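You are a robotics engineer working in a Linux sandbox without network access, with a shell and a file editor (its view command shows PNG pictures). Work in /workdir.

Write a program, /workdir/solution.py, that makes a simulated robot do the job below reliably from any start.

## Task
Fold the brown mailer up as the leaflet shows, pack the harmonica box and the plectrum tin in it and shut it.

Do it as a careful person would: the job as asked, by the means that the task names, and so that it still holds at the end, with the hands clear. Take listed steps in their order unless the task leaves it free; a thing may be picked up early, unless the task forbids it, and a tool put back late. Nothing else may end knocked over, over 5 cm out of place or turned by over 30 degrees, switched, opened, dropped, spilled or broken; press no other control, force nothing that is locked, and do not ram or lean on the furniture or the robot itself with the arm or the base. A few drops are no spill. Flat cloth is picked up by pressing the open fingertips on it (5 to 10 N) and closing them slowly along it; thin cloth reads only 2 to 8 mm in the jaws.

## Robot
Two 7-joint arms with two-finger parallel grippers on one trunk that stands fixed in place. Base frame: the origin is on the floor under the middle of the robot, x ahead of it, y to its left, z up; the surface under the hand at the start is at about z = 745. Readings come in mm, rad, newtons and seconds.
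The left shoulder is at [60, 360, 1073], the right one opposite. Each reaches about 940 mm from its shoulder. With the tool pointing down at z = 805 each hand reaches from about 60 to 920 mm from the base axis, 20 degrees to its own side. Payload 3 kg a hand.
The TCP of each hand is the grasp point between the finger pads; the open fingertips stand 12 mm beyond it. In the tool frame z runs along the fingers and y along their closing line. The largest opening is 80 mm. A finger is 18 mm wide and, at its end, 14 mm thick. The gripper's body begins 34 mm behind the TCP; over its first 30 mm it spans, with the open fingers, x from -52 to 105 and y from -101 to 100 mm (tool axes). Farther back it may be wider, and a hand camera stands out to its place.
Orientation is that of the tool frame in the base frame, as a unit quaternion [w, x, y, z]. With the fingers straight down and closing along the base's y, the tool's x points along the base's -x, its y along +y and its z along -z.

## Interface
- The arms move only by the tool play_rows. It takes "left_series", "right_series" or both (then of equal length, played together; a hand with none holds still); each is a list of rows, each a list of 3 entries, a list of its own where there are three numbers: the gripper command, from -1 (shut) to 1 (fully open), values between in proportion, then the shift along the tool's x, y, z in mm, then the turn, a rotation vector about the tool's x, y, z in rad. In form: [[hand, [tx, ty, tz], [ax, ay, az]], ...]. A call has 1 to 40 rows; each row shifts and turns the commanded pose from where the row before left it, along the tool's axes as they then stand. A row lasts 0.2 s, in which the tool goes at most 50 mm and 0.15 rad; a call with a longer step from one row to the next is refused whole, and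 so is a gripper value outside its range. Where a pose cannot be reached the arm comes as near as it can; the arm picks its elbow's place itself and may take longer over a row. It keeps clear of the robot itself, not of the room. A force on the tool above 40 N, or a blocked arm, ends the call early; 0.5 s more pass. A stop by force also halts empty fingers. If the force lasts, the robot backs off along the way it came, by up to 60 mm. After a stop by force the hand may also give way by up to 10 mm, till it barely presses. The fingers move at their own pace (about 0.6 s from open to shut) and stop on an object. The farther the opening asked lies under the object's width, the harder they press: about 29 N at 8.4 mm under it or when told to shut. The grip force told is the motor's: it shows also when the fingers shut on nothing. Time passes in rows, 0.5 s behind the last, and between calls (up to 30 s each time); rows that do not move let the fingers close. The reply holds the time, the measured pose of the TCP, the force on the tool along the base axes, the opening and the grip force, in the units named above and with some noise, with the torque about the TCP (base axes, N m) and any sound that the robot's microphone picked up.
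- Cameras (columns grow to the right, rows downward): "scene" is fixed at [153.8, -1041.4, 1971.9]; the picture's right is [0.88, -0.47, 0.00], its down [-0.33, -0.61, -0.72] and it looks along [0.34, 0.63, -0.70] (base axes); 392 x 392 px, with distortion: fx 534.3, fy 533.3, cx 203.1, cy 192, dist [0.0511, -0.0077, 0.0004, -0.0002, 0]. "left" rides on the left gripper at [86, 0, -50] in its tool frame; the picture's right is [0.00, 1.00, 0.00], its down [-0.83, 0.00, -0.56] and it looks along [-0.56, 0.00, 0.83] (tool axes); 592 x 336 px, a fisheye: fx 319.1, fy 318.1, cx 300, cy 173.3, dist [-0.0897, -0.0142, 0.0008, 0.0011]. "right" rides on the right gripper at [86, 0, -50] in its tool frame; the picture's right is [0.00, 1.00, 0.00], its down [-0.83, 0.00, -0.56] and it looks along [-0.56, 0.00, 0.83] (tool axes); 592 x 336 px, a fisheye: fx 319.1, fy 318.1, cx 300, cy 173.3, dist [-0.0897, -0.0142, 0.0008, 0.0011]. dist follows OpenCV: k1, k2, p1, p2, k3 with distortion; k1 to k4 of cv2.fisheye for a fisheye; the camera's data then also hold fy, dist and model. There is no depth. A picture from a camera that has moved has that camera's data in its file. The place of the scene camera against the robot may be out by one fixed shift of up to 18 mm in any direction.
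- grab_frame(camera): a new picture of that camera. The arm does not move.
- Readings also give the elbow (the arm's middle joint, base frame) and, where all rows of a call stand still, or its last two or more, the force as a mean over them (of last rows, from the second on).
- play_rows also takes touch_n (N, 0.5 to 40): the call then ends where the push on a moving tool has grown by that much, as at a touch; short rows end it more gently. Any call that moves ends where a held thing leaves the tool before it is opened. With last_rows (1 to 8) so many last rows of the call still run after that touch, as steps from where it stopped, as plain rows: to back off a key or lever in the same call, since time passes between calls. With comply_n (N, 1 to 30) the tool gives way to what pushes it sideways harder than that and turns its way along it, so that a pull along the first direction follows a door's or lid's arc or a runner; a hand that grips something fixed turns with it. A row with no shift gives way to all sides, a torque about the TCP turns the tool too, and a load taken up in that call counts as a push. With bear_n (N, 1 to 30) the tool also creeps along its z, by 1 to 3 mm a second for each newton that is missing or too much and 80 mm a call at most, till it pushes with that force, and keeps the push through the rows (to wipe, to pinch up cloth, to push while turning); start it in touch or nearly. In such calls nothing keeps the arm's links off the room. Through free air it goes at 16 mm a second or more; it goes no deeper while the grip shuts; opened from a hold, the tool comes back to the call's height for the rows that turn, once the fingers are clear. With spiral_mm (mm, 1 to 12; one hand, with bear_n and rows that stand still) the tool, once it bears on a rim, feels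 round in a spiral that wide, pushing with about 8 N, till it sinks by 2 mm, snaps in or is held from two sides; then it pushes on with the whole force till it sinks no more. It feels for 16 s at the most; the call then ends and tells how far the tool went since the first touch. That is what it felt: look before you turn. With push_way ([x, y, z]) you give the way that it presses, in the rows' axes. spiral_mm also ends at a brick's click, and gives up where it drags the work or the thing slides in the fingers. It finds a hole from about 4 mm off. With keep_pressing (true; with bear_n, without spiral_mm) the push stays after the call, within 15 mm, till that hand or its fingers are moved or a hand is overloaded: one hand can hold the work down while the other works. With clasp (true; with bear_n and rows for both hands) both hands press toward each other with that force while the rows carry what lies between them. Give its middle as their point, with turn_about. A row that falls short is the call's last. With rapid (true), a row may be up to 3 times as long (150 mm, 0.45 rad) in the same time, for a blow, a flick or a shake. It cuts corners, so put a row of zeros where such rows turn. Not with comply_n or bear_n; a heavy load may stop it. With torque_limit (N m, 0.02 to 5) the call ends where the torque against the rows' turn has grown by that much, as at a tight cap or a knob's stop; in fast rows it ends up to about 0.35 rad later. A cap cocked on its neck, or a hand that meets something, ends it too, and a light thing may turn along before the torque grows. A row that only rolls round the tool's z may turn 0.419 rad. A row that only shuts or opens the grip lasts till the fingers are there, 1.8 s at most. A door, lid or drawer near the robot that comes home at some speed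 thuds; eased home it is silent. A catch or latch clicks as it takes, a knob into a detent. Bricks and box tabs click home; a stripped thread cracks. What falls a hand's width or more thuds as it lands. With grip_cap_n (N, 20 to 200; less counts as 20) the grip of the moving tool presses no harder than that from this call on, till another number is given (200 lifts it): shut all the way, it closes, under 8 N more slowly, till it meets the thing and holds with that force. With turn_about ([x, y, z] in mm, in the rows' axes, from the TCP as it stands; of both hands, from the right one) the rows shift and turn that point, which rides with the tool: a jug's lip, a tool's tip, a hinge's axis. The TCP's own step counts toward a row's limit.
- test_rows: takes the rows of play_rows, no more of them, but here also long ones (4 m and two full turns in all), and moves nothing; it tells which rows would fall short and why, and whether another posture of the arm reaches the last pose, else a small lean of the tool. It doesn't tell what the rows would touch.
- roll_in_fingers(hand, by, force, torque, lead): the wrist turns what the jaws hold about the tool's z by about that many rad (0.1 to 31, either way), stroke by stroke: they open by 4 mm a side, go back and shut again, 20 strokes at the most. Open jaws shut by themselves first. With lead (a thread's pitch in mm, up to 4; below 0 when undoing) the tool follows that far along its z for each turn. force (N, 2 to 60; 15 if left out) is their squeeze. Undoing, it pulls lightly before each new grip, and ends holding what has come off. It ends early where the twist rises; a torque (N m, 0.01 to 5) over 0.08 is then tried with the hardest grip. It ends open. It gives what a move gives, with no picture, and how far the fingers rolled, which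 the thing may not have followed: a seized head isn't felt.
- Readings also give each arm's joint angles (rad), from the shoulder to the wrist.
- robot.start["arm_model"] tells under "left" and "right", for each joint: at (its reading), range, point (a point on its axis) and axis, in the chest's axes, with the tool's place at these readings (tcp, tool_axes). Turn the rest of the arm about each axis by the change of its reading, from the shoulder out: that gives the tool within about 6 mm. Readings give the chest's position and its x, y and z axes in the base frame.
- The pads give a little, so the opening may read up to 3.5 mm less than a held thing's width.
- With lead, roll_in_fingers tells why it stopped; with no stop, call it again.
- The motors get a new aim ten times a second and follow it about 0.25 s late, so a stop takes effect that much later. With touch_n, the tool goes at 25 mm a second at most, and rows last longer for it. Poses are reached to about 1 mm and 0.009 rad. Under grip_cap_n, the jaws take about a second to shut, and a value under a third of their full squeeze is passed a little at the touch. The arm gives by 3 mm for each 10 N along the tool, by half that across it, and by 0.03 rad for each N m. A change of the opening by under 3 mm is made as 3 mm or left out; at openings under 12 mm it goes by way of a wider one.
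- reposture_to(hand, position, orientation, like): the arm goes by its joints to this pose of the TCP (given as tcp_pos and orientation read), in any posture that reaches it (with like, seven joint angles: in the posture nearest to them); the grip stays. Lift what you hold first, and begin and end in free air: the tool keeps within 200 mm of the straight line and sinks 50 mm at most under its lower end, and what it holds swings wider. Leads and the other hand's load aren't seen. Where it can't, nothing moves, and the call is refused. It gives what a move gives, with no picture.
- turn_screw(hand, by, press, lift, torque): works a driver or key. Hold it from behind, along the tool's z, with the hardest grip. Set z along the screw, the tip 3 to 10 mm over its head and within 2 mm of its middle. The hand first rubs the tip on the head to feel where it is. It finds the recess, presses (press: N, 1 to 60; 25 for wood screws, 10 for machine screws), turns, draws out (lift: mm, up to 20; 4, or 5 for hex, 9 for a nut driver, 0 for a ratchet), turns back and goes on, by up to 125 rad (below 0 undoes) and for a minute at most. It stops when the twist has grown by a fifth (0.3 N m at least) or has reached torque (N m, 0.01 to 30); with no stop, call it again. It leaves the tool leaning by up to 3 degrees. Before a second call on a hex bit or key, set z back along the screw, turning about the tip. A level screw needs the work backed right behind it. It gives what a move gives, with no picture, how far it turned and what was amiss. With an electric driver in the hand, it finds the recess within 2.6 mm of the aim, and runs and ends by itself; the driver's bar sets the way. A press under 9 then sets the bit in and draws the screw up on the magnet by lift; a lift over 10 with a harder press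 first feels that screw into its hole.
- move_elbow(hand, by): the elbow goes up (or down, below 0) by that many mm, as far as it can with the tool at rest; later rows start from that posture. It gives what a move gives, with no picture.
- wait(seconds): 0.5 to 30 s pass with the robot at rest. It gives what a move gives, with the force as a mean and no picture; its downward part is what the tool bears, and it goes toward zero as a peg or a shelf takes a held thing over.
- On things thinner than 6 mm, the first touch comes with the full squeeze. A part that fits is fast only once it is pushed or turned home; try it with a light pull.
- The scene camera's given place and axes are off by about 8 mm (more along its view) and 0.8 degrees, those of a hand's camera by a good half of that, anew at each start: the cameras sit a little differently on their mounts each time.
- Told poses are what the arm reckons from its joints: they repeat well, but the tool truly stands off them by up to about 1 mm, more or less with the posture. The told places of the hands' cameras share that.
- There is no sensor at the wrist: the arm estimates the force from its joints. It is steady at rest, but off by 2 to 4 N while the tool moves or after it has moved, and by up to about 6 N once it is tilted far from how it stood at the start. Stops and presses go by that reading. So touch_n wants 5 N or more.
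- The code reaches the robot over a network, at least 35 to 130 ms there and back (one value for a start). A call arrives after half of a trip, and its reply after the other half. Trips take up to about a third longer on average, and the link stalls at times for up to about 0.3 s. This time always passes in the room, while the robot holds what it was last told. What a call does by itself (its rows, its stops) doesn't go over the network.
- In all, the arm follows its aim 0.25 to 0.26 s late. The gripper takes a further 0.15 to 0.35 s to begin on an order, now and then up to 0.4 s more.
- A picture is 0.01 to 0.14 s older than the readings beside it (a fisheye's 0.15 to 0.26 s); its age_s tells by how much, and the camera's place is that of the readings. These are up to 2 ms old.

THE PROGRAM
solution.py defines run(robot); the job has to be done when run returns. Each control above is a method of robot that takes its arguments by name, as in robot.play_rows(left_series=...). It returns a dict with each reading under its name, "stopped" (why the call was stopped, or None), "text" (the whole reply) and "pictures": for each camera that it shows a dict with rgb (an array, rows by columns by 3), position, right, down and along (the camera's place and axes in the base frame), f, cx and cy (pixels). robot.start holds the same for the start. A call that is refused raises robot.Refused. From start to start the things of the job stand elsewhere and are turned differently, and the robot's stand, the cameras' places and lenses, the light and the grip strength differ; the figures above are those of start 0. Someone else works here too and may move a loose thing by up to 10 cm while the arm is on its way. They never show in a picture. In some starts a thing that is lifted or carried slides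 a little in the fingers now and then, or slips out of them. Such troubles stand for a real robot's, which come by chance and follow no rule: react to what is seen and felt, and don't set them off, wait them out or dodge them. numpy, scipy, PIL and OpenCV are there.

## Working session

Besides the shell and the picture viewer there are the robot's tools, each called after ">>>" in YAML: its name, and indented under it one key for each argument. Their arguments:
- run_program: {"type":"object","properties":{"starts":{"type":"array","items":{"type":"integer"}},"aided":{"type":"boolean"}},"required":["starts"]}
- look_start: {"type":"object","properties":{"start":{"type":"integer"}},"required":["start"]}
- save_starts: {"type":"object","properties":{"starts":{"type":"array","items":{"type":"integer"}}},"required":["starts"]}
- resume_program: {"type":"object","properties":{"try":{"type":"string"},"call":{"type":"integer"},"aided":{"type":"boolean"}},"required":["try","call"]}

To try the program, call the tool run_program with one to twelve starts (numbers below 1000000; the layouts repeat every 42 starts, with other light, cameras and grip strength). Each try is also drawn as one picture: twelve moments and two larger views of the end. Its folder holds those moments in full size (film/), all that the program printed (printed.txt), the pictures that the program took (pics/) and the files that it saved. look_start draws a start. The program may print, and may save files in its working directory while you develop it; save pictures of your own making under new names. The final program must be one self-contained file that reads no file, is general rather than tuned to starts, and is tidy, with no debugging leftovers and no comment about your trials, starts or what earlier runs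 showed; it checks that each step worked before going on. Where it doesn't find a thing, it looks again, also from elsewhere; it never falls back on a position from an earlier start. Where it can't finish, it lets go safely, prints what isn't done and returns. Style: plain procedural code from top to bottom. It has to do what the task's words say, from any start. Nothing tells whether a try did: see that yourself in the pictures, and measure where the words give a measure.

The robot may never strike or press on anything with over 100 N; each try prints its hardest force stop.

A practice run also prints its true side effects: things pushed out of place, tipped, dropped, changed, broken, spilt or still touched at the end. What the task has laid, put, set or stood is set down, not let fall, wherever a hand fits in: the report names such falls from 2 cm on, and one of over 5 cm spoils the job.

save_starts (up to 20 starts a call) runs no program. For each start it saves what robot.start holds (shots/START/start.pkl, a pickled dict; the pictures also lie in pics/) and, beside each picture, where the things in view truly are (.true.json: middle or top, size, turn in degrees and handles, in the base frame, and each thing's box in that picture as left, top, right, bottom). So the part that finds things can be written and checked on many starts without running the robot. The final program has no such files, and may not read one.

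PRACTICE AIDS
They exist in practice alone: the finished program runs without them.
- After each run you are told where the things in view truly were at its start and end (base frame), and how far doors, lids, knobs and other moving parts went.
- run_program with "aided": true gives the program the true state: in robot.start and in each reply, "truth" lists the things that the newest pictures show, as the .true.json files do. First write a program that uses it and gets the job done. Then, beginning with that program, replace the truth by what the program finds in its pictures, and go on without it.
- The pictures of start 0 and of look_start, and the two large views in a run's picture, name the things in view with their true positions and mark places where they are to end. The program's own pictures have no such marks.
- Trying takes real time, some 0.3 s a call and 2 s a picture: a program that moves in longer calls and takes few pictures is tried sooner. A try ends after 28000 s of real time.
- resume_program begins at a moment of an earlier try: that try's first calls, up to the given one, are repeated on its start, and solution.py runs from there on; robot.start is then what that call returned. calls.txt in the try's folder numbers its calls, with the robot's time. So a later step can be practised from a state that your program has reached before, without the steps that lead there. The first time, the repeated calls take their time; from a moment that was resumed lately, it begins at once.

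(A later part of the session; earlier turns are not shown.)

```bash
cd /workdir && cat p/4_fold.py
```

```text
# ---------------------------------------------------------------- watching and holding the mailer

DOWN = aim(-90)             # fingers down, closing along X, camera toward the robot


def near(panel):
    """The name of a panel on the worker's side."""
    return worker() + " " + panel


def angle_of(panel):
    return S.mailer.get(panel, 0)


def look(changed=None):
    """Look at the mailer with the worker, and with the holder if it is free, and take up its frame."""
    views = []
    for place, azimuth in (((190, -30, 250), -30), ((150, -90, 330), -65), ((230, 60, 320), 0)):
        if S.holding:
            move(at(place, aim(azimuth), jaw=80), rest=2)
            settle(worker())
            views.append(shoot(worker()))
        else:
            views += shoot_both(place, aim(azimuth))
        if track(views, changed or {}):
            set_frame(S.mailer["x"], S.mailer["y"], S.mailer["yaw"])
            return
    raise RuntimeError("the mailer does not look as it should")


def back_off():
    """After a move was cut short, take the worker, and a holder that has no hold, up and away."""
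    for hand, outward in ((worker(), 1), (holder(), -1))[:1 if S.holding else 2]:
        S.aimed[hand] = measured(hand)
        for point in (by(hand, jaw=max(S.jaw[hand], 30)), by(hand, (15 * outward, 0, 40), speed=40),
                      by(hand, (60 * outward, 0, 110), speed=100)):
            move(*([point, None] if outward > 0 else [None, point]), rest=2, may_stop=True)


def stand_by(hand, posture=ELBOW_UP):
    """Bring a free hand beside the mailer, in the posture that the next step needs."""
    reposture(hand, at((270 if hand == worker() else -270, 0, 180), DOWN), posture)


def fold(step, panel, expected, least, also=()):
    """Do a step until a look shows that it has folded a panel by the least angle."""
    for _ in range(3):
        try:
            step()
        except RuntimeError as trouble:
            print("Trouble with the %s: %s" % (panel, trouble))
            back_off()
        S.mailer[panel] = expected
        look({panel: (0, expected + 25), **dict(also)})
        if angle_of(panel) >= least:
            return
    raise RuntimeError("the %s does not stay folded" % panel)


def hold_flap():
    """Press the holder's side of the blank on the table."""
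    axes = aim(180, 15)
    stand_by(holder())
    move(hold=[at((-200, 0, 110), axes, jaw=70), at((-195, 0, 40), axes), at((-195, 0, 10), axes, speed=120)], rest=2)
    bear_down(15)
    S.holding = True


def lift_off_flap():
    move([by(worker(), (0, 0, 12), speed=40), by(worker(), (0, 0, 90), speed=120), at((280, 0, 150), DOWN)])


# ---------------------------------------------------------------- front and back wall

def peg(angle, x=54, lift=0, speed=None):
    """Waypoint with a finger under the tuck flap's side, where it holds lid and back wall at an angle."""
    c, s = cos_sin(angle)
    below = np.interp(angle, [15, 90, 120, 170], [9, 10, 10, 2])
    axes = aim(-90, 0, np.interp(angle, [115, 165], [-62, -15]))
    return at((x, 56.5 + 203 * c + below * s, 1.5 + 203 * s - below * c + lift), axes, (0, -40, 12), 80, speed)


def start_back_wall():
    """Tip the blank over the table's edge to get a finger under the lid, and crease the back wall."""
    lay_out()
    move([at((220, 200, 160), DOWN), peg(14, 110, 30), peg(14, 100)],
         [at((-30, -108, 70), DOWN, jaw=10), at((-30, -108, 8), DOWN), at((-30, -108, -9), DOWN, speed=30)], rest=1)
    move(peg(14, speed=60))
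    axes = aim(-90, -5)
    move(hold=[at((-30, -108, 8), DOWN, speed=40), at((-30, -108, 35), DOWN),
               at((-15, -15, 35), axes, jaw=80), at((-15, -15, 10), axes, speed=120)], rest=2)
    bear_down(15)
    move([peg(angle, speed=120) for angle in (30, 45, 60, 75)]
         + [peg(50), peg(30), peg(18), peg(18, 100), peg(18, 150, 40)])
    way, axes = S.place["x"] - S.mailer["x"], aim(-90, -3)
    move(hold=[by(holder(), (0, 0, 13), speed=50), at((0, 36, 9), axes, speed=120)], rest=1)
    move(hold=[at((0, 38, 2.8), axes, speed=15), at((0, 50 + way, 2.8), axes, speed=70),
               at((0, 46 + way, 2.8), axes, speed=40), at((0, 40 + way, 20), axes, speed=60),
               at((-60, 10 + way, 110), DOWN)])
    x, y = placed(S.mailer, (0, way))
    S.mailer.update(x=x, y=y)
    set_frame(x, y, S.yaw)


def on_front(angle, x, jaw, reach=50, lift=0, lean=0, facing=None, speed=None):
    """Waypoint with the jaws astride the front wall at an angle, `reach` from its crease."""
    c, s = cos_sin(angle)
    axes = rx(90 - (facing or angle)) @ aim(0 if x > 0 else 180, lean)
    return at((x, -56.5 - reach * c, 1.5 + reach * s + lift), axes, TCP, jaw, speed)


def fold_front_wall():
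    """Rock the blank onto its lid, which lifts the front wall into the jaws, and bend that past upright."""
    stand_by(holder())
    stand_by(worker(), ELBOW_IN)
    c, s = cos_sin(angle_of("back"))
    edge, axes = np.array([40, 56.5 - 163 * c, 1.5 + 163 * s]), rx(32) @ aim(0)
    move([at((220, -40, 190), aim(-30)), at((130, -120, 190), aim(0, 0, 20)), at(edge - 70 * axes[:, 2], axes, TCP, 60)],
         [at((-40, 100, 70), DOWN, jaw=80), at((-40, 98, 45 * s / c + 14), DOWN), at((-40, 102, 4.5), DOWN, speed=40)])
    move(at(edge, axes, TCP, speed=80))
    move(hold=[at((-40, 102, 70), DOWN, speed=120), at((-220, 40, 140), DOWN)])
    move(by(worker(), jaw=0), rest=4)
    if not 1.5 < opening(worker()) < 6:
        raise RuntimeError("the front wall is not in the jaws")
    move([on_front(62, 40, 0, lift=6), on_front(75, 40, 0, lift=3), on_front(90, 40, 0, lift=3)], speed=80, rest=1)
    move([on_front(angle, 40, 0, lift=3) for angle in (105, 115, 125)], speed=100, rest=1)
    move([on_front(angle, 40, 0, lift=2) for angle in (105, 85, 66)], speed=150)
    move(on_front(66, 40, 40, lift=2), rest=3)
    move([on_front(66, 40, 40, 110), at((200, -60, 170), aim(-30))])


def fold_back_wall():
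    """Swing the lid far over, so that the back wall stays nearly upright."""
    start = angle_of("back") - 7
    stand_by(worker())
    move([at((260, 100, 200), DOWN), peg(start, 120, 30), peg(start, 100), peg(start, speed=60)])
    move([peg(angle) for angle in (35, 50, 65, 80, 95, 110, 125, 140) if angle > start], speed=150, rest=1)
    move([peg(146), peg(152)], speed=70, rest=1)
    move([peg(angle) for angle in (140, 125, 110, 95, 80, 65)] + [peg(65, 170)])


# ---------------------------------------------------------------- ears

HAND_CORNERS = np.array([(x, side * y, z) for side in (-1, 1) for x, y, z in (
    (9, 53, 12), (-9, 53, 12), (22, 100, -34), (-22, 100, -34), (29, 100, -48), (-29, 100, -48), (105, 22, -40))])

# An ear's angle, how far from its wall's crease the finger meets it, and the hand's azimuth, pitch and roll.
BACK_EAR_PATH = ((0, 24, 0, 30, -17), (15, 22, -15, 30, -20), (30, 20, -30, 28, -27), (45, 17, -45, 22, -30),
                 (60, 15, -60, 20, -31), (75, 15, -68, 16, -34), (90, 15, -76, 10, -38), (105, 15, -85, 4, -41),
                 (120, 15, -94, 0, -43), (135, 14, -105, 0, -43), (155, 14, -115, 0, -43), (176, 15, -122, 0, -43))
FRONT_EAR_PATH = ((0, 24, -135, 0, -32), (15, 22, -135, -4, -30), (30, 20, -130, -8, -30), (45, 17, -120, -14, -30),
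                  (60, 15, -110, -12, -30), (75, 15, -105, -10, -30), (90, 15, -105, -10, -30),
                  (105, 15, -105, -10, -30), (120, 15, -105, -10, -25), (135, 14, -105, -10, -20),
                  (150, 14, -105, -10, -18))


def touching(place, normal, axes, finger, gap):
    """Where the TCP is when the tip of one wide open finger lies against a panel, whose normal points away from it."""
    corners = np.array([(x, finger * y, 12) for x in (-8.8, 8.8) for y in (40, 40 + FINGER)]) @ axes.T
    ahead = corners @ normal
    contact = np.average(corners, 0, np.exp((ahead - ahead.max()) / 2))
    return place - contact + normal * (contact @ normal - ahead.max() - 1.5 - gap)


def on_ear(end, wall, entry, out=38, gap=0, speed=None):
    """Waypoint with a finger on the outer face of the back (end=1) or front (end=-1) wall's ear."""
    ear, height, *orientation = entry
    c, s = cos_sin(wall + 8 * cos_sin(ear)[0])
    up, inward = np.array([0, end * c, s]), np.array([0, -end * s, c])
    c, s = cos_sin(ear)
    along, normal, axes = [c, 0, 0] + s * inward, c * inward - [s, 0, 0], aim(*orientation)
    tcp = touching([85, end * 56.5, 1.5] + height * up + out * along, normal, axes, -1, gap)
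    lowest = (HAND_CORNERS @ axes.T + tcp)[:, 2].min()
    return at(tcp + up * max(0, 10 - lowest) / up[2], axes, TCP, 80, speed)


def sweep_ear(end, wall, path, approach):
    """Push an ear round until it nearly lies on its wall; it springs back to about a right angle."""
    stand_by(worker(), ELBOW_IN)
    move([approach, on_ear(end, wall, path[0], 105, 10), on_ear(end, wall, path[0], 70, 10),
          on_ear(end, wall, path[0], gap=10, speed=80)])
    move([on_ear(end, wall, entry) for entry in path], speed=90, rest=1)
    move([on_ear(end, wall, entry, gap=2) for entry in path[-2:3:-1]]
         + [on_ear(end, wall, path[4], gap=12), at((220, end * 20, 130), aim(-90, 0, -20))], speed=120)


def fold_back_ear():
    sweep_ear(1, 67, BACK_EAR_PATH, at((300, 80, 150), aim(-45, 15)))


def fold_front_ear():
    sweep_ear(-1, np.clip(angle_of("front"), 50, 68), FRONT_EAR_PATH, at((240, -80, 120), aim(-120, 0, -25)))


# ---------------------------------------------------------------- side walls

def front_hold(angle, jaw=0, reach=30, lift=0.5, **options):
    return on_front(angle, -63.5, jaw, reach, lift, lean=12, **options)


def close_on_front():
    move(hold=by(holder(), jaw=0), rest=4)
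    if not 1.5 < opening(holder()) < 6:
        raise RuntimeError("the front wall is not in the holder's jaws")
    S.holding = True


def hold_leaning_front():
    """Take the front wall so deep that the holder's body also comes down on the ears beside it."""
    stand_by(holder(), ELBOW_OUT)
    move(hold=[at((-160, -30, 170), aim(-135, 10)), front_hold(72, 70, 50, 70, facing=82),
               front_hold(72, 70, 50, -2, facing=82, speed=80), front_hold(82, 24, 50, speed=60),
               front_hold(82, 10, 38, speed=60)], rest=1)
    move(hold=front_hold(82, 10, speed=10), rest=1)
    close_on_front()


def hold_upright_front():
    stand_by(holder(), ELBOW_OUT)
    move(hold=[at((-160, -30, 170), aim(-135, 10)), front_hold(85, 36, 38, 70), front_hold(85, 36, 38, speed=80)], rest=1)
    close_on_front()
    move(hold=front_hold(92, reach=38, speed=30), rest=1)


def let_go_of_front():
    move(by(worker(), jaw=30), rest=3)
    move([by(worker(), (8, 0, 70), speed=120), at((160, -30, 170), aim(-45, 10)), at((260, 0, 170), DOWN)])


def straighten_walls():
    """Raise the back wall by the lid and turn the front wall upright, whose ear then keeps both so."""
    stand_by(worker())
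    move([at((260, 100, 200), DOWN), peg(45, 150), peg(45)] + [peg(angle, speed=120) for angle in (60, 80, 95)], rest=1)
    move(hold=front_hold(92, speed=30), rest=1)
    move([peg(80), peg(60), peg(60, 170), at((260, 0, 180), DOWN)])


def under_wall(angle, reach=116, speed=None):
    """Waypoint with the shut fingers under the side wall's flap, which stands at an angle."""
    c, s = cos_sin(angle)
    below = 1.5 + 14 * max(0, cos_sin(60 - angle)[1])
    return at((88 + reach * c + below * s, -4, 1.5 + reach * s - below * c), aim(-90, 9, -30), (0, FINGER, 12), 0, speed)


def raise_side_wall():
    """Tilt the mailer by its front wall to get the worker under the flap, and push that upright."""
    stand_by(worker(), ELBOW_OUT)
    level = by(holder(), speed=40)
    pivot = S.origin + S.axes @ [-88 * S.side, 0, 0]
    tilt = S.axes @ ry(-15 * S.side) @ S.axes.T
    tilted = dict(level, tcp=pivot + tilt @ (level["tcp"] - pivot), axes=tilt @ level["axes"])
    move([under_wall(25, 190), under_wall(19, 145)], tilted, rest=1)
    move(under_wall(19, speed=60))
    move(hold=level, rest=1)
    move([under_wall(angle) for angle in (30, 45, 60, 75, 90)], speed=100, rest=1)


def over_wall(angle, reach, lean, jaw=46):
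    """Waypoint with the outer finger on the inner wall, which is bent by an angle over the upright outer one."""
    (c, s), (half_c, half_s) = cos_sin(angle), cos_sin(angle / 2)
    axes, normal = aim(-90, np.interp(angle, [75, 130], [9, 2]), -lean), np.array([c, 0, s])
    edges = np.array([(0, jaw / 2, 12), (0, jaw / 2 + FINGER, 12)])
    clear = edges @ axes.T @ normal
    contact = np.average(edges, 0, np.exp((clear.min() - clear) / 1.5))
    place = [88 - 6.5 * half_s - reach * s, np.interp(angle, [75, 130], [-4, 3]), 65 + 6.5 * half_c + reach * c]
    return at(place + normal * (1.5 + contact @ axes.T @ normal - clear.min()), axes, contact, jaw)


def astride_wall(x, z, jaw, lean=0, speed=None):
    return at((x, 3, z), aim(-90, 1, lean), jaw=jaw, speed=speed)


def roll_inner_wall():
    """Bend the inner wall over and down into the box, until the jaws have both walls between them."""
    move([over_wall(0, 46, 30, jaw) for jaw in (12, 24, 36, 46)], speed=60)
    move([over_wall(*entry) for entry in ((15, 44, 30), (30, 43, 28), (45, 42, 26), (60, 42, 24), (75, 41, 22),
                                          (90, 38, 20), (105, 37, 16), (120, 40, 10), (135, 46, 4, 42))], speed=60, rest=1)
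    for z, jaw in ((30, 34), (28, 26), (27, 18)):
        move(astride_wall(91 - jaw / 2, z, jaw), speed=30, rest=2)
    if opening(worker()) > 25:
        raise RuntimeError("the inner wall is jammed")


def latch_inner_wall():
    """Pinch the walls together and press on their top with the palm, until both tabs click into the floor."""
    S.clicks = 0
    for depth in (15, 13, 11):
        move([astride_wall(84, 27, 28, 8), astride_wall(86, 26, 32, 15)], speed=60, may_stop=True)
        move(astride_wall(90, 25, 0, 15), speed=15, rest=4, may_stop=True)
        if opening(worker()) < 20:
            move(astride_wall(84.8, 24, 4), speed=50, rest=1, may_stop=True)
            move(astride_wall(84.8, depth, 4), speed=8, rest=2, may_stop=True)
        if S.clicks >= 2:
            move(astride_wall(84.8, 20, 14), speed=20, rest=4, may_stop=True)
            move(astride_wall(84.8, 11, 14), speed=8, rest=2, may_stop=True)
            break
    move(astride_wall(84.8, 24, 30), speed=30, rest=3, may_stop=True)
    move([astride_wall(84.8, 100, 30, speed=100), at((220, 0, 150), DOWN)])
    if S.clicks < 2:
        raise RuntimeError("the tabs of the %s do not click home" % near("inner wall"))


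def fold_side_wall():
    raise_side_wall()
    roll_inner_wall()
    latch_inner_wall()
    S.mailer.update({near(panel): 90 for panel in ("outer", "top", "inner", "front ear", "back ear")}, front=90, back=88)
    look({near("outer"): (0, 100)})
    if angle_of(near("outer")) < 75:
        raise RuntimeError("the %s wall does not stay up" % worker())


# ---------------------------------------------------------------- the lid's flaps

def fold_wing():
    """Push a wing of the upright lid round and pinch it flat; it springs back to a right angle."""
    axes, lid, height = aim(0, 70), 55, 102

    def pushing(angle, out, gap=0):
        c, s = cos_sin(angle)
        x, y, _ = touching(np.array([77 + out * c, lid - out * s, 0]), np.array([-s, -c, 0]), axes, 1, gap)
        return at((x, y, height + 4), axes, TCP, 80)

    def pinching(y, jaw, x=55, speed=None):
        return at((x, y, height), axes, jaw=jaw, speed=speed)

    stand_by(worker())
    move([at((240, 60, 170), aim(-30, 35)), pushing(0, 100, 22), pushing(0, 36, 22)])
    move([pushing(*entry) for entry in ((0, 36), (20, 38), (40, 40), (60, 40), (80, 40), (100, 40), (115, 38), (130, 33))],
         speed=90, rest=1)
    move([pinching(62, 60), pinching(57, 40), pinching(54, 20)], speed=20, rest=2)
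    move(pinching(53.5, 0), rest=4)
    move(pinching(53.5, 60), rest=3)
    move([pinching(60, 80, 110, 80), pinching(40, 80, 200)])


def hold_top():
    """Press on the top of the holder's side wall, with the hand lying low beside the box."""
    axes, edge = aim(0, -70), (-8.8, 0, 12)
    stand_by(holder())
    move(hold=[at((-220, -10, 150), ry(-35) @ aim(-45)), at((-190, -10, 120), axes, edge, 60),
               at((-86.5, -10, 88), axes, edge), at((-86.5, -10, 73.5), axes, edge, speed=60)], rest=2)
    bear_down(18)
    S.holding = True


def lift_off_top():
    move([by(worker(), (0, 0, 12), speed=40), by(worker(), (25, 0, 35), speed=80),
          at((220, -10, 150), ry(35) @ aim(-135)), at((260, -10, 170), DOWN)])


def fold_tuck():
    """Pull the lid far back by its tuck flap, held upright, which creases the flap and leaves the box wide open."""
    def holding(lean, jaw=None, lift=0, speed=None):
        c, s = cos_sin(lean)
        return at((0, np.interp(lean, [-3, 30], [57, 61]) + 109.5 * s, 101 + 109.5 * c + lift), aim(0), TCP, jaw, speed)

    start = -3 if abs(angle_of("lid")) < 12 else -angle_of("lid")
    move([at((200, 40, 290), aim(0, 20)), holding(start, 60, 60), holding(start, speed=100)], rest=1)
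    move(by(worker(), jaw=0), rest=4)
    if not 1.5 < opening(worker()) < 6:
        raise RuntimeError("the tuck flap is not in the jaws")
    move([holding(lean) for lean in (10, 25, 40, 55, 70, 85, 100, 108) if lean > start], speed=110, rest=1)
    move([holding(lean) for lean in (95, 80, 65, 55)], speed=130, rest=1)
    move(holding(55, 40), rest=3)
    move([holding(55, lift=60), at((170, 60, 250), aim(-15))])
    S.mailer["lid"] = -54
```

```bash
cd /workdir && cat p/5_pack.py; cat mk
```

```text
# ---------------------------------------------------------------- packing and shutting

def work_on_side_of(name):
    """Make the hand on an item's side the worker."""
    if local(S.items[name]["x"], S.items[name]["y"])[0] < 0:
        S.side = -S.side
        hold_top()
        lift_off_top()


def look_inside(name):
    """Where an item lies in the box, as X, Y and its turn against the X axis, or None."""
    move(at((45, 0, 200), aim(0, -12), jaw=80), rest=2)
    state = find_item(name, [shoot(worker())], 3)
    if not state:
        return None
    S.items[name] = state
    x, y = local(state["x"], state["y"])
    return (x, y, wrap((state["yaw"] - S.yaw) * S.side, 180)) if abs(x) < 80 and abs(y) < 55 else None


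def put_in(name, grip_height, way_down):
    """Fetch an item and let it go low in the box, until a look shows it there."""
    for _ in range(4):
        work_on_side_of(name)
        spot = parking_spot(name, zones(S.mailer)) if cramped(name) else None
        move(at((200, 60, 230), aim(-40)))
        if spot:
            park(name, spot)
        pick(name, grip_height)
        azimuth = wrap((S.items[name]["yaw"] - S.yaw) * S.side + 80, 180) - 80
        if carry([by(worker(), (0, 0, 40)), at((210, 20, 60), aim(azimuth / 2)), at((190, 0, 95), aim(0)),
                  at((0, 0, 95), aim(0))]) and carry(way_down(), 40):
            release(5)
            move([at((0, 0, 75), aim(0), speed=80), at((0, 0, 120), aim(0))])
        else:
            move(by(worker(), (0, 0, 60)))
        place = look_inside(name)
        if place:
            return place
    raise RuntimeError("the %s does not get into the box" % name)


def pack_tin():
    """Set the tin in the middle, the only place where the hand fits, and push it to the back wall."""
    place = put_in(TIN, 8, lambda: [at((0, 1, 60), aim(0), speed=100), at((0, 1, 22), aim(0))])
    axes, finger = aim(0, 0, -7), (0, -40 - FINGER, 12)
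    for _ in range(3):
        x, y, turn = place
        if y > 23 and abs(turn) < 12:
            return
        x = np.clip(x, -30, 30)
        move([at((x, -35, 75), axes, finger, 80), at((x, -35, 30), axes, finger, speed=100),
              at((x, -35, 17), axes, finger, speed=40)], rest=1)
        move(at((x, 3, 15), axes, finger), speed=40, rest=1)
        move([at((x, -8, 18), axes, finger, speed=60), at((x, -8, 100), axes, finger)])
        place = look_inside(TIN) or place
    raise RuntimeError("the tin leaves no room for the harmonica box")


def pack_harmonica():
    axes = aim(0, 0, -8)
    put_in(HARMONICA, 13, lambda: [at((0, -12, 60), axes, speed=100), at((0, -14, 42), axes), at((0, -16.5, 31.5), axes)])


def on_lid(lid, tuck, lean, gap=0, speed=None):
    """Waypoint with the front finger on the tuck flap and, once the lid tips forward, the other on the lid."""
    c, s = cos_sin(lid)
    crease, top = np.array([0, 56.5 - 109.5 * s, 65 + 109.5 * c]), np.array([0, c, s])
    c, s = cos_sin(lid + tuck)
    along, outward, axes = np.array([0, -s, c]), np.array([0, c, s]), aim(0, 0, -lean)
    tilt = abs(axes[:, 1] @ outward) * FINGER / 2
    place = crease + 42 * along - axes[:, 1] * FINGER / 2 + outward * (1.5 + gap + tilt)
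    jaw = np.interp(lid, [-25, 5], [20, 80]) if lid < 25 else min(80, (2.5 - top @ (place - crease)) / cos_sin(lid + lean)[0])
    return at(place, axes, (0, jaw / 2, 12), jaw, speed)


def shut_lid():
    """Swing the lid over with the tuck flap bent in, so that it slips behind the front wall, and press it home."""
    start, tuck = min(angle_of("lid"), 30) - 5, angle_of("tuck")
    stand_by(worker())
    behind = on_lid(start, tuck, -5, 12)
    above = dict(behind, tcp=behind["tcp"] + [0, 0, 50])
    move([at((150, 80, 240), aim(-20)), above, behind])
    move([on_lid(*entry) for entry in ((-55, 52, -5), (-40, 58, 3), (-25, 62, 10), (-10, 66, 15), (5, 70, 18),
                                       (18, 76, 15), (30, 84, 10), (40, 94, 0), (48, 105, -8), (54, 112, -12),
                                       (60, 113, -15), (66, 111, -15)) if entry[0] > start], speed=80, rest=1)
    jaw = S.jaw[worker()]
    reach = (120.5 - jaw * cos_sin(15)[0]) / cos_sin(70)[1]

    def pressing(lid, further=0, speed=25):
        c, s = cos_sin(lid)
        place = (0, 56.5 - (reach + further) * s + 1.5 * c, 65 + (reach + further) * c + 1.5 * s)
        return at(place, aim(0, 0, 15), (0, -jaw / 2, 12), speed=speed)

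    move([pressing(68, 3, 30), pressing(75, speed=40), pressing(83), pressing(90), pressing(92)], rest=2)
    move([pressing(88, speed=10), pressing(80, speed=20), by(worker(), (0, -5, 70)), at((200, -10, 200), aim(-30))])
    S.mailer["tuck"] = 88


# ---------------------------------------------------------------- the job

def fold_end_walls():
    fold(start_back_wall, "back", 22, 10, {"tip": (0, 30)})
    S.mailer["tip"] = 0
    fold(fold_front_wall, "front", 61, 45, {"tip": (0, 30)})
    hold_flap()
    S.mailer["tip"] = 0
    fold(fold_back_wall, "back", 72, 55)


def fold_ears():
    for side in (1, -1):
        if side != S.side:
            S.side = side
            hold_flap()
            lift_off_flap()
        fold(fold_back_ear, near("back ear"), 85, 55, {"back": (45, 90)})
        fold(fold_front_ear, near("front ear"), 85, 55, {"front": (35, 80)})


def fold_side_walls():
    S.side = 1
    hold_leaning_front()
    lift_off_flap()
    straighten_walls()
    S.mailer.update(front=91, back=84)
    look({"back": (55, 95)})
    fold_side_wall()
    S.side = -1
    let_go_of_front()
    S.holding = False
    look()
    hold_upright_front()
    fold_side_wall()


def fold_lid_flaps():
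    fold(fold_wing, near("wing"), 92, 70)
    S.side = 1
    hold_top()
    let_go_of_front()
    fold(fold_wing, near("wing"), 92, 70)
    fold(fold_tuck, "tuck", 53, 30, {"lid": (-80, 10)})


def shut():
    look()
    fold(shut_lid, "lid", 90, 84, {"tuck": (30, 95)})
    S.side = -S.side
    lift_off_top()
    S.holding = False


def let_go():
    """Set down what is carried and take both hands up and clear."""
    if S.carried:
        move(by(worker(), (0, 0, TABLE + 19 - measured(worker())["tcp"][2])), speed=25, touch_n=6, may_stop=True)
        release(6)
    S.holding = False
    back_off()


STEPS = ((survey, "finding the things"), (fold_end_walls, "folding the front and back walls up"),
         (fold_ears, "folding the ears in"), (fold_side_walls, "folding the side walls"),
         (fold_lid_flaps, "folding the lid's flaps"), (pack_tin, "packing the plectrum tin"),
         (pack_harmonica, "packing the harmonica box"), (shut, "shutting the mailer"))


def run(robot):
    begin(robot)
    for done, (step, _) in enumerate(STEPS):
        try:
            step()
        except (RuntimeError, robot.Refused) as trouble:
            print("Stopped: %s. Not done: %s." % (trouble, "; ".join(what for _, what in STEPS[done:])))
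            let_go()
            return
    print("The mailer is folded, packed and shut.")
#!/usr/bin/env python3
"""mk [final] [truth] [last=N] [resume=RUN:STEP] [verbose=f,g] [extra=file]: build solution.py"""
import sys,glob,pickle,base64,zlib,ast
o=dict((a.split('=')+[1])[:2] for a in sys.argv[1:])
src=''.join(open(f).read() for f in sorted(glob.glob('/workdir/p/[0-9]_*.py')))
if 'final' not in o:
    res=None
    if 'resume' in o:
        r,s=o['resume'].split(':'); d=glob.glob('/workdir/runs/*%s*'%r)[-1]; st=pickle.load(open(d+'/states.pkl','rb'))[int(s)]
        print('resume',d.split('/')[-1],'call',st['calls']); res=base64.b64encode(zlib.compress(pickle.dumps(st)))
    src+='\nUSE_TRUTH=%r; LAST=%d; VERBOSE=%r; RESUME=%r\n'%('truth' in o,int(o.get('last',99)),str(o.get('verbose','')).split(',') if 'verbose' in o else [],res)
    if 'extra' in o: src+=open(o['extra']).read()
    src+=open('/workdir/x/shim.py').read()
ast.parse(src); open('/workdir/solution.py','w').write(src)
```

```bash
cd /workdir && cat x/shim.py; echo ------; cat lg; echo -----; cat rc; echo ------; cat x/e.py
```

```text
# ================================================================ DEV SHIM
import pickle, re, base64, zlib, traceback, time
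np.set_printoptions(suppress=True, precision=1, linewidth=200)
D = SimpleNamespace(T={}, calls=0, views=[], old={}, states={}, rec=[], depth=0, fresh=set())
def print(*a):
    with open('log.txt', 'a') as f: f.write(' '.join(str(x) for x in a) + '\n')
LONG = {'front': 'front wall', 'back': 'back wall', 'lid': 'lid', 'tuck': 'tuck flap'}
SHORT = {'front': 'F', 'back': 'B', 'lid': 'L', 'tuck': 'T'}
for _s in HANDS:
    for _a, _b, _c in (('front ear', 'front ear', 'fe'), ('back ear', 'back ear', 'be'), ('wing', 'lid wing', 'w'), ('outer', 'outer wall', 'o'), ('top', 'wall top', 't'), ('inner', 'inner wall', 'i')):
        LONG[_s + ' ' + _a] = _s + ' ' + _b; SHORT[_s + ' ' + _a] = _s[0] + _c
def d_truth(r):
    for t in r.get('truth') or []: D.T[t['name'].replace('brown mailer ', '')] = t
    D.fresh = {t['name'].replace('brown mailer ', '') for t in r.get('truth') or []} or D.fresh
def d_state(name='brown mailer'):
    if name not in D.T: return None
    t = D.T[name]; s = dict(x=t['centre'][0], y=t['centre'][1], yaw=t['yaw'])
    if name == 'brown mailer':
        s.update({k: D.T[v]['now'] for k, v in LONG.items() if v in D.T}, tip=t['tilt'] if t['tilt'] > 8 else 0)
        if s['tip']: s['x'], s['y'] = placed(s, (0, -56.5 * (1 - cos_sin(s['tip'])[0])))
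    return s
def d_diff(s, t, per=360):
    if s is None or t is None: return 'None'
    e = rz(t['yaw'])[:2, :2].T @ [s['x'] - t['x'], s['y'] - t['y']]
    return '%.1f,%.1f,%.1f' % (*e, wrap(s['yaw'] - t['yaw'], per))
def d_status(tag):
    s = '%d %.0fs %s%s' % (D.calls, S.reading['time_s'], '  ' * D.depth, tag)
    for h in HANDS:
        F = S.axes.T @ S.reading[h + '_wrist_force']; e = S.axes.T @ (measured(h)['tcp'] - S.aimed[h]['tcp']); w = opening(h); bits = ''
        if np.linalg.norm(F) > 6: bits += ' F%d,%d,%d' % tuple(np.round(F))
        if np.linalg.norm(e) > 3: bits += ' e%d,%d,%d' % tuple(np.round(e))
        if abs(w - S.jaw[h]) > 1.5: bits += ' w%.1f' % w
        if bits: s += ' |' + h[0] + bits
    t = d_state()
    if t:
        ch = ['%s=%.0f' % (SHORT[k], t[k]) for k in SHORT if k in t and abs(t[k] - D.old.get(k, 0)) > 2.5]
        for k in SHORT:
            if k in t and abs(t[k] - D.old.get(k, 0)) > 2.5: D.old[k] = t[k]
        if ch: s += ' > ' + ' '.join(ch)
        m = D.T['brown mailer']; c = S.axes.T @ (np.array(m['centre']) - S.origin) - [0, 0, 1]; dy = wrap(m['yaw'] - S.yaw)
        if hasattr(S, 'place') and (np.abs(c).max() > 2.5 or abs(dy) > 1.5 or m['tilt'] > 2): s += ' M%d,%d,%d y%d t%d' % (*np.round(c), dy, m['tilt'])
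    return s
class DRobot:
    def __init__(s, robot): s.r = robot; s.start = robot.start; s.Refused = robot.Refused; d_truth(robot.start)
    def __getattr__(s, name):
        def call(**k):
            D.calls += 1; r = getattr(s.r, name)(**k); d_truth(r)
            if name != 'grab_frame':
                extra = [re.sub(r'out of reach, approached as far as the arm can|the arm would|\(1 is at the shoulder.*?\)|\(the readings are.*', '', l)[:110] for l in r['text'].split('\n') if l and not l.startswith(('left_', 'right_', 'chest', 'time_s', 'left joints', 'right joints', 'stops so far'))]
                if extra: print('   !! call', D.calls, extra)
            return r
        return call
def d_wrap(name, after=None, quiet=False):
    f = globals()[name]
    def g(*a, **k):
        D.depth += not quiet
        try: out = f(*a, **k)
        finally: D.depth -= not quiet
        if after: out = after(out, *a, **k)
        if not quiet: print(d_status(name + ('-' if S.side < 0 else '') + (' ' + a[0][:4] if a and isinstance(a[0], str) else '')))
        return out
    globals()[name] = g
def d_shot(view, hand):
    D.views.append(dict(call=D.calls, hand=hand, pic={k: v for k, v in view.items() if k not in ('chroma', 'masks')}, truth=dict(D.T), fresh=set(D.fresh), belief=dict(getattr(S, 'mailer', {})), items=dict(S.items), mount=dict(S.mount), green=dict(S.green), side=S.side))
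    return view
def d_track(ok, views, changed):
    t = d_state(); D.views[-1]['changed'] = changed; D.views[-1]['n'] = len(views)
    if t:
        off = ['%s %.0f/%.0f' % (SHORT.get(k, k), S.mailer.get(k, 0), t[k]) for k in list(SHORT) + ['tip'] if k in t and (k in changed or abs(S.mailer.get(k, 0) - t[k]) > 7) and (k == 'tip' or LONG[k] in D.fresh)]
        print('      seen', 'ok' if ok else 'LOST', d_diff(S.mailer, t), '; '.join(off))
        if USE_TRUTH:
            if not ok or max(abs(float(v)) for v in d_diff(S.mailer, t).split(',')) > 3.5: S.mailer.update(x=t['x'], y=t['y'], yaw=t['yaw'])
            S.mailer.update({k: v for k, v in t.items() if k in LONG and LONG[k] in D.fresh and abs(S.mailer.get(k, 0) - v) > 7}); return True
    else: print('      seen', ok, {SHORT.get(k, k): round(v) for k, v in S.mailer.items() if k in changed or k in ('x', 'y', 'yaw')})
    return ok
def d_item(s, name, views, z=0):
    if len(views) == 1 or s is None: print('      item', name[:4], d_diff(s, d_state(name), 180), 'true', D.T.get(name, {}).get('centre'), D.T.get(name, {}).get('tilt'))
    return s
def d_blank(s, views):
    print('      blank', s and np.round(list(s.values())), d_diff(s, d_state())); return s
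def d_move(ok, *a, **k):
    if VERBOSE and any(f.name in VERBOSE for f in traceback.extract_stack()[-5:]): print(d_status('.'))
    D.rec.append(dict(call=D.calls, T=dict(D.T), r={k: v for k, v in S.reading.items() if k.startswith(('left', 'right', 'time'))}))
    return ok
def d_survey(out):
    print('      edge %.0f place' % S.edge, [int(v) for v in S.place.values()], d_diff(S.mailer, d_state())); return out
def d_push(out, start, end, corners):
    print('      push to', np.round(list(end.values())), corners); return out
d_wrap('shoot', d_shot, True); d_wrap('track', d_track, True); d_wrap('find_item', d_item, True); d_wrap('find_blank', d_blank, True); d_wrap('move', d_move, True)
d_wrap('survey', d_survey); d_wrap('push_blank', d_push, True)
for _n in ('pick park carry start_back_wall fold_front_wall fold_back_wall fold_back_ear fold_front_ear hold_flap hold_leaning_front hold_upright_front straighten_walls '
           'raise_side_wall roll_inner_wall latch_inner_wall fold_wing hold_top fold_tuck shut_lid back_off seek').split(): d_wrap(_n)
def run(robot):
    begin(DRobot(robot)); first = 0
    if RESUME:
        st = pickle.loads(zlib.decompress(base64.b64decode(RESUME))); first = st.pop('step'); D.calls = st.pop('calls'); D.T = {**st.pop('T'), **D.T}; vars(S).update(st)
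    try:
        for i, (step, what) in enumerate(STEPS):
            if i < first: continue
            D.states[i] = dict({k: v for k, v in vars(S).items() if k not in ('robot', 'reading')}, step=i, calls=D.calls, T=dict(D.T)); D.states[i] = pickle.loads(pickle.dumps(D.states[i]))
            if i >= LAST: break
            print('#### step', i, step.__name__, 'from call', D.calls); globals()[step.__name__]()
        else:
            print('DONE')
            if D.T: S.robot.grab_frame(camera='scene'); D.old = {}; print(d_status('end'), [np.round(S.axes.T @ (np.array(D.T[k]['centre']) - S.origin)) for k in SIZES if k in D.T])
    except (RuntimeError, robot.Refused) as trouble:
        print(d_status('FAILED %s' % trouble)); print(' < '.join('%s:%d' % (f.name, f.lineno) for f in traceback.extract_tb(trouble.__traceback__)[::-1] if f.name != 'g'))
    except Exception:
        print('CRASH', traceback.format_exc())
    finally:
        pickle.dump(D.views, open('views.pkl', 'wb')); pickle.dump(D.states, open('states.pkl', 'wb')); pickle.dump(D.rec, open('rec.pkl', 'wb'))
def d_adopt(call, frame=None, jaw=None):
    D.calls = call; S.aimed = {h: measured(h) for h in HANDS}; S.jaw = {h: opening(h) for h in HANDS}; S.jaw.update(jaw or {})
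    S.robot.grab_frame(camera='scene'); S.mailer = d_state(); set_frame(*(frame or (S.mailer['x'], S.mailer['y'], S.mailer['yaw'])))
    for k in SIZES: S.items[k] = d_state(k) or S.items[k]
def d_rel(tag, panel='front wall', h='right'):
    S.robot.grab_frame(camera=h); m = measured(h); t = D.T[panel]
    print(d_status(tag), 'w%.1f' % opening(h), m['axes'].T @ (np.array(t['centre']) - m['tcp']), t['now'])
------
#!/usr/bin/env python3
import sys,glob,re
a=sys.argv[1:]
ds=sorted(glob.glob('/workdir/runs/*'))
if a and not a[0].isdigit(): sel=[d for d in ds if a[0] in d]
else:
    last=ds[-1].split('/')[-1][:3]
    sel=[d for d in ds if d.split('/')[-1].startswith(last)]
    if a: sel=[d for d in sel if d.endswith('start'+a[0])]
for d in sel:
    print('==',d)
    try: print(open(d+'/log.txt').read())
    except Exception as e: print(e)
    try: print(''.join(open(d+'/printed.txt').readlines()[-8:]))
    except Exception: pass
-----
#!/usr/bin/env python3
"""rc RUN_startS from to [ref call]: per-move record in the mailer frame of the reference call"""
import sys,pickle,glob,numpy as np
from scipy.spatial.transform import Rotation as Rot
np.set_printoptions(suppress=True,precision=1,linewidth=220)
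d=glob.glob('/workdir/runs/*%s'%sys.argv[1])[-1]; rec=pickle.load(open(d+'/rec.pkl','rb')); a,b=map(int,sys.argv[2:4]); J='j' in sys.argv
SH={'front wall':'F','back wall':'B','lid':'L','tuck flap':'T'}
for s in ('left','right'):
    for n,c in (('front ear','fe'),('back ear','be'),('lid wing','w'),('outer wall','o'),('wall top','t'),('inner wall','i')): SH[s+' '+n]=s[0]+c
m=[e for e in rec if e['call']<=a][-1]['T']['brown mailer']; Q=Rot.from_euler('z',m['yaw'],degrees=True).as_matrix(); O=np.array([*m['centre'][:2],745]); old={}
print('frame',O,m['yaw'])
for e in rec:
    ang={SH[k]:v['now'] for k,v in e['T'].items() if k in SH}
    if a<=e['call']<=b:
        r=e['r']; s='%d %.0fs'%(e['call'],r['time_s'])
        for h in ('left','right'):
            R=Rot.from_quat(np.roll(r[h+'_orientation'],-1)).as_matrix(); tip=Q.T@(np.array(r[h+'_tcp_pos'])+12*R[:,2]-O); F=Q.T@r[h+'_wrist_force']
            s+=' %s(%d,%d,%d)w%.0f'%(h[0],*np.round(tip),r[h+'_grip_width'])+(' F%d,%d,%d'%tuple(np.round(F)) if np.linalg.norm(F)>6 else '')
            if J: s+=str(np.array(r[h+'_joint angles']))
        m=e['T']['brown mailer']; c=Q.T@(np.array(m['centre'])-O)
        s+=' M%d,%d,%d y%d t%d '%(*np.round(c),m['yaw'],m['tilt'])+' '.join('%s=%.0f'%(k,v) for k,v in ang.items() if abs(v-old.get(k,0))>2)
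        print(s)
    if e['call']>=a: old.update({k:v for k,v in ang.items() if abs(v-old.get(k,0))>2})
------
def fold_end_walls():
    d_adopt(57, None, dict(right=0))
    d_rel('before')
    move(by('right', jaw=14), rest=4); d_rel('open')
    move(by('right', jaw=0), rest=4); d_rel('shut')
    move(by('right', jaw=36), rest=4); d_rel('open')
    move(by('right', jaw=0), rest=4); d_rel('shut')
    move(by('right', jaw=36), rest=4); d_rel('open')
    raise RuntimeError('end')
```

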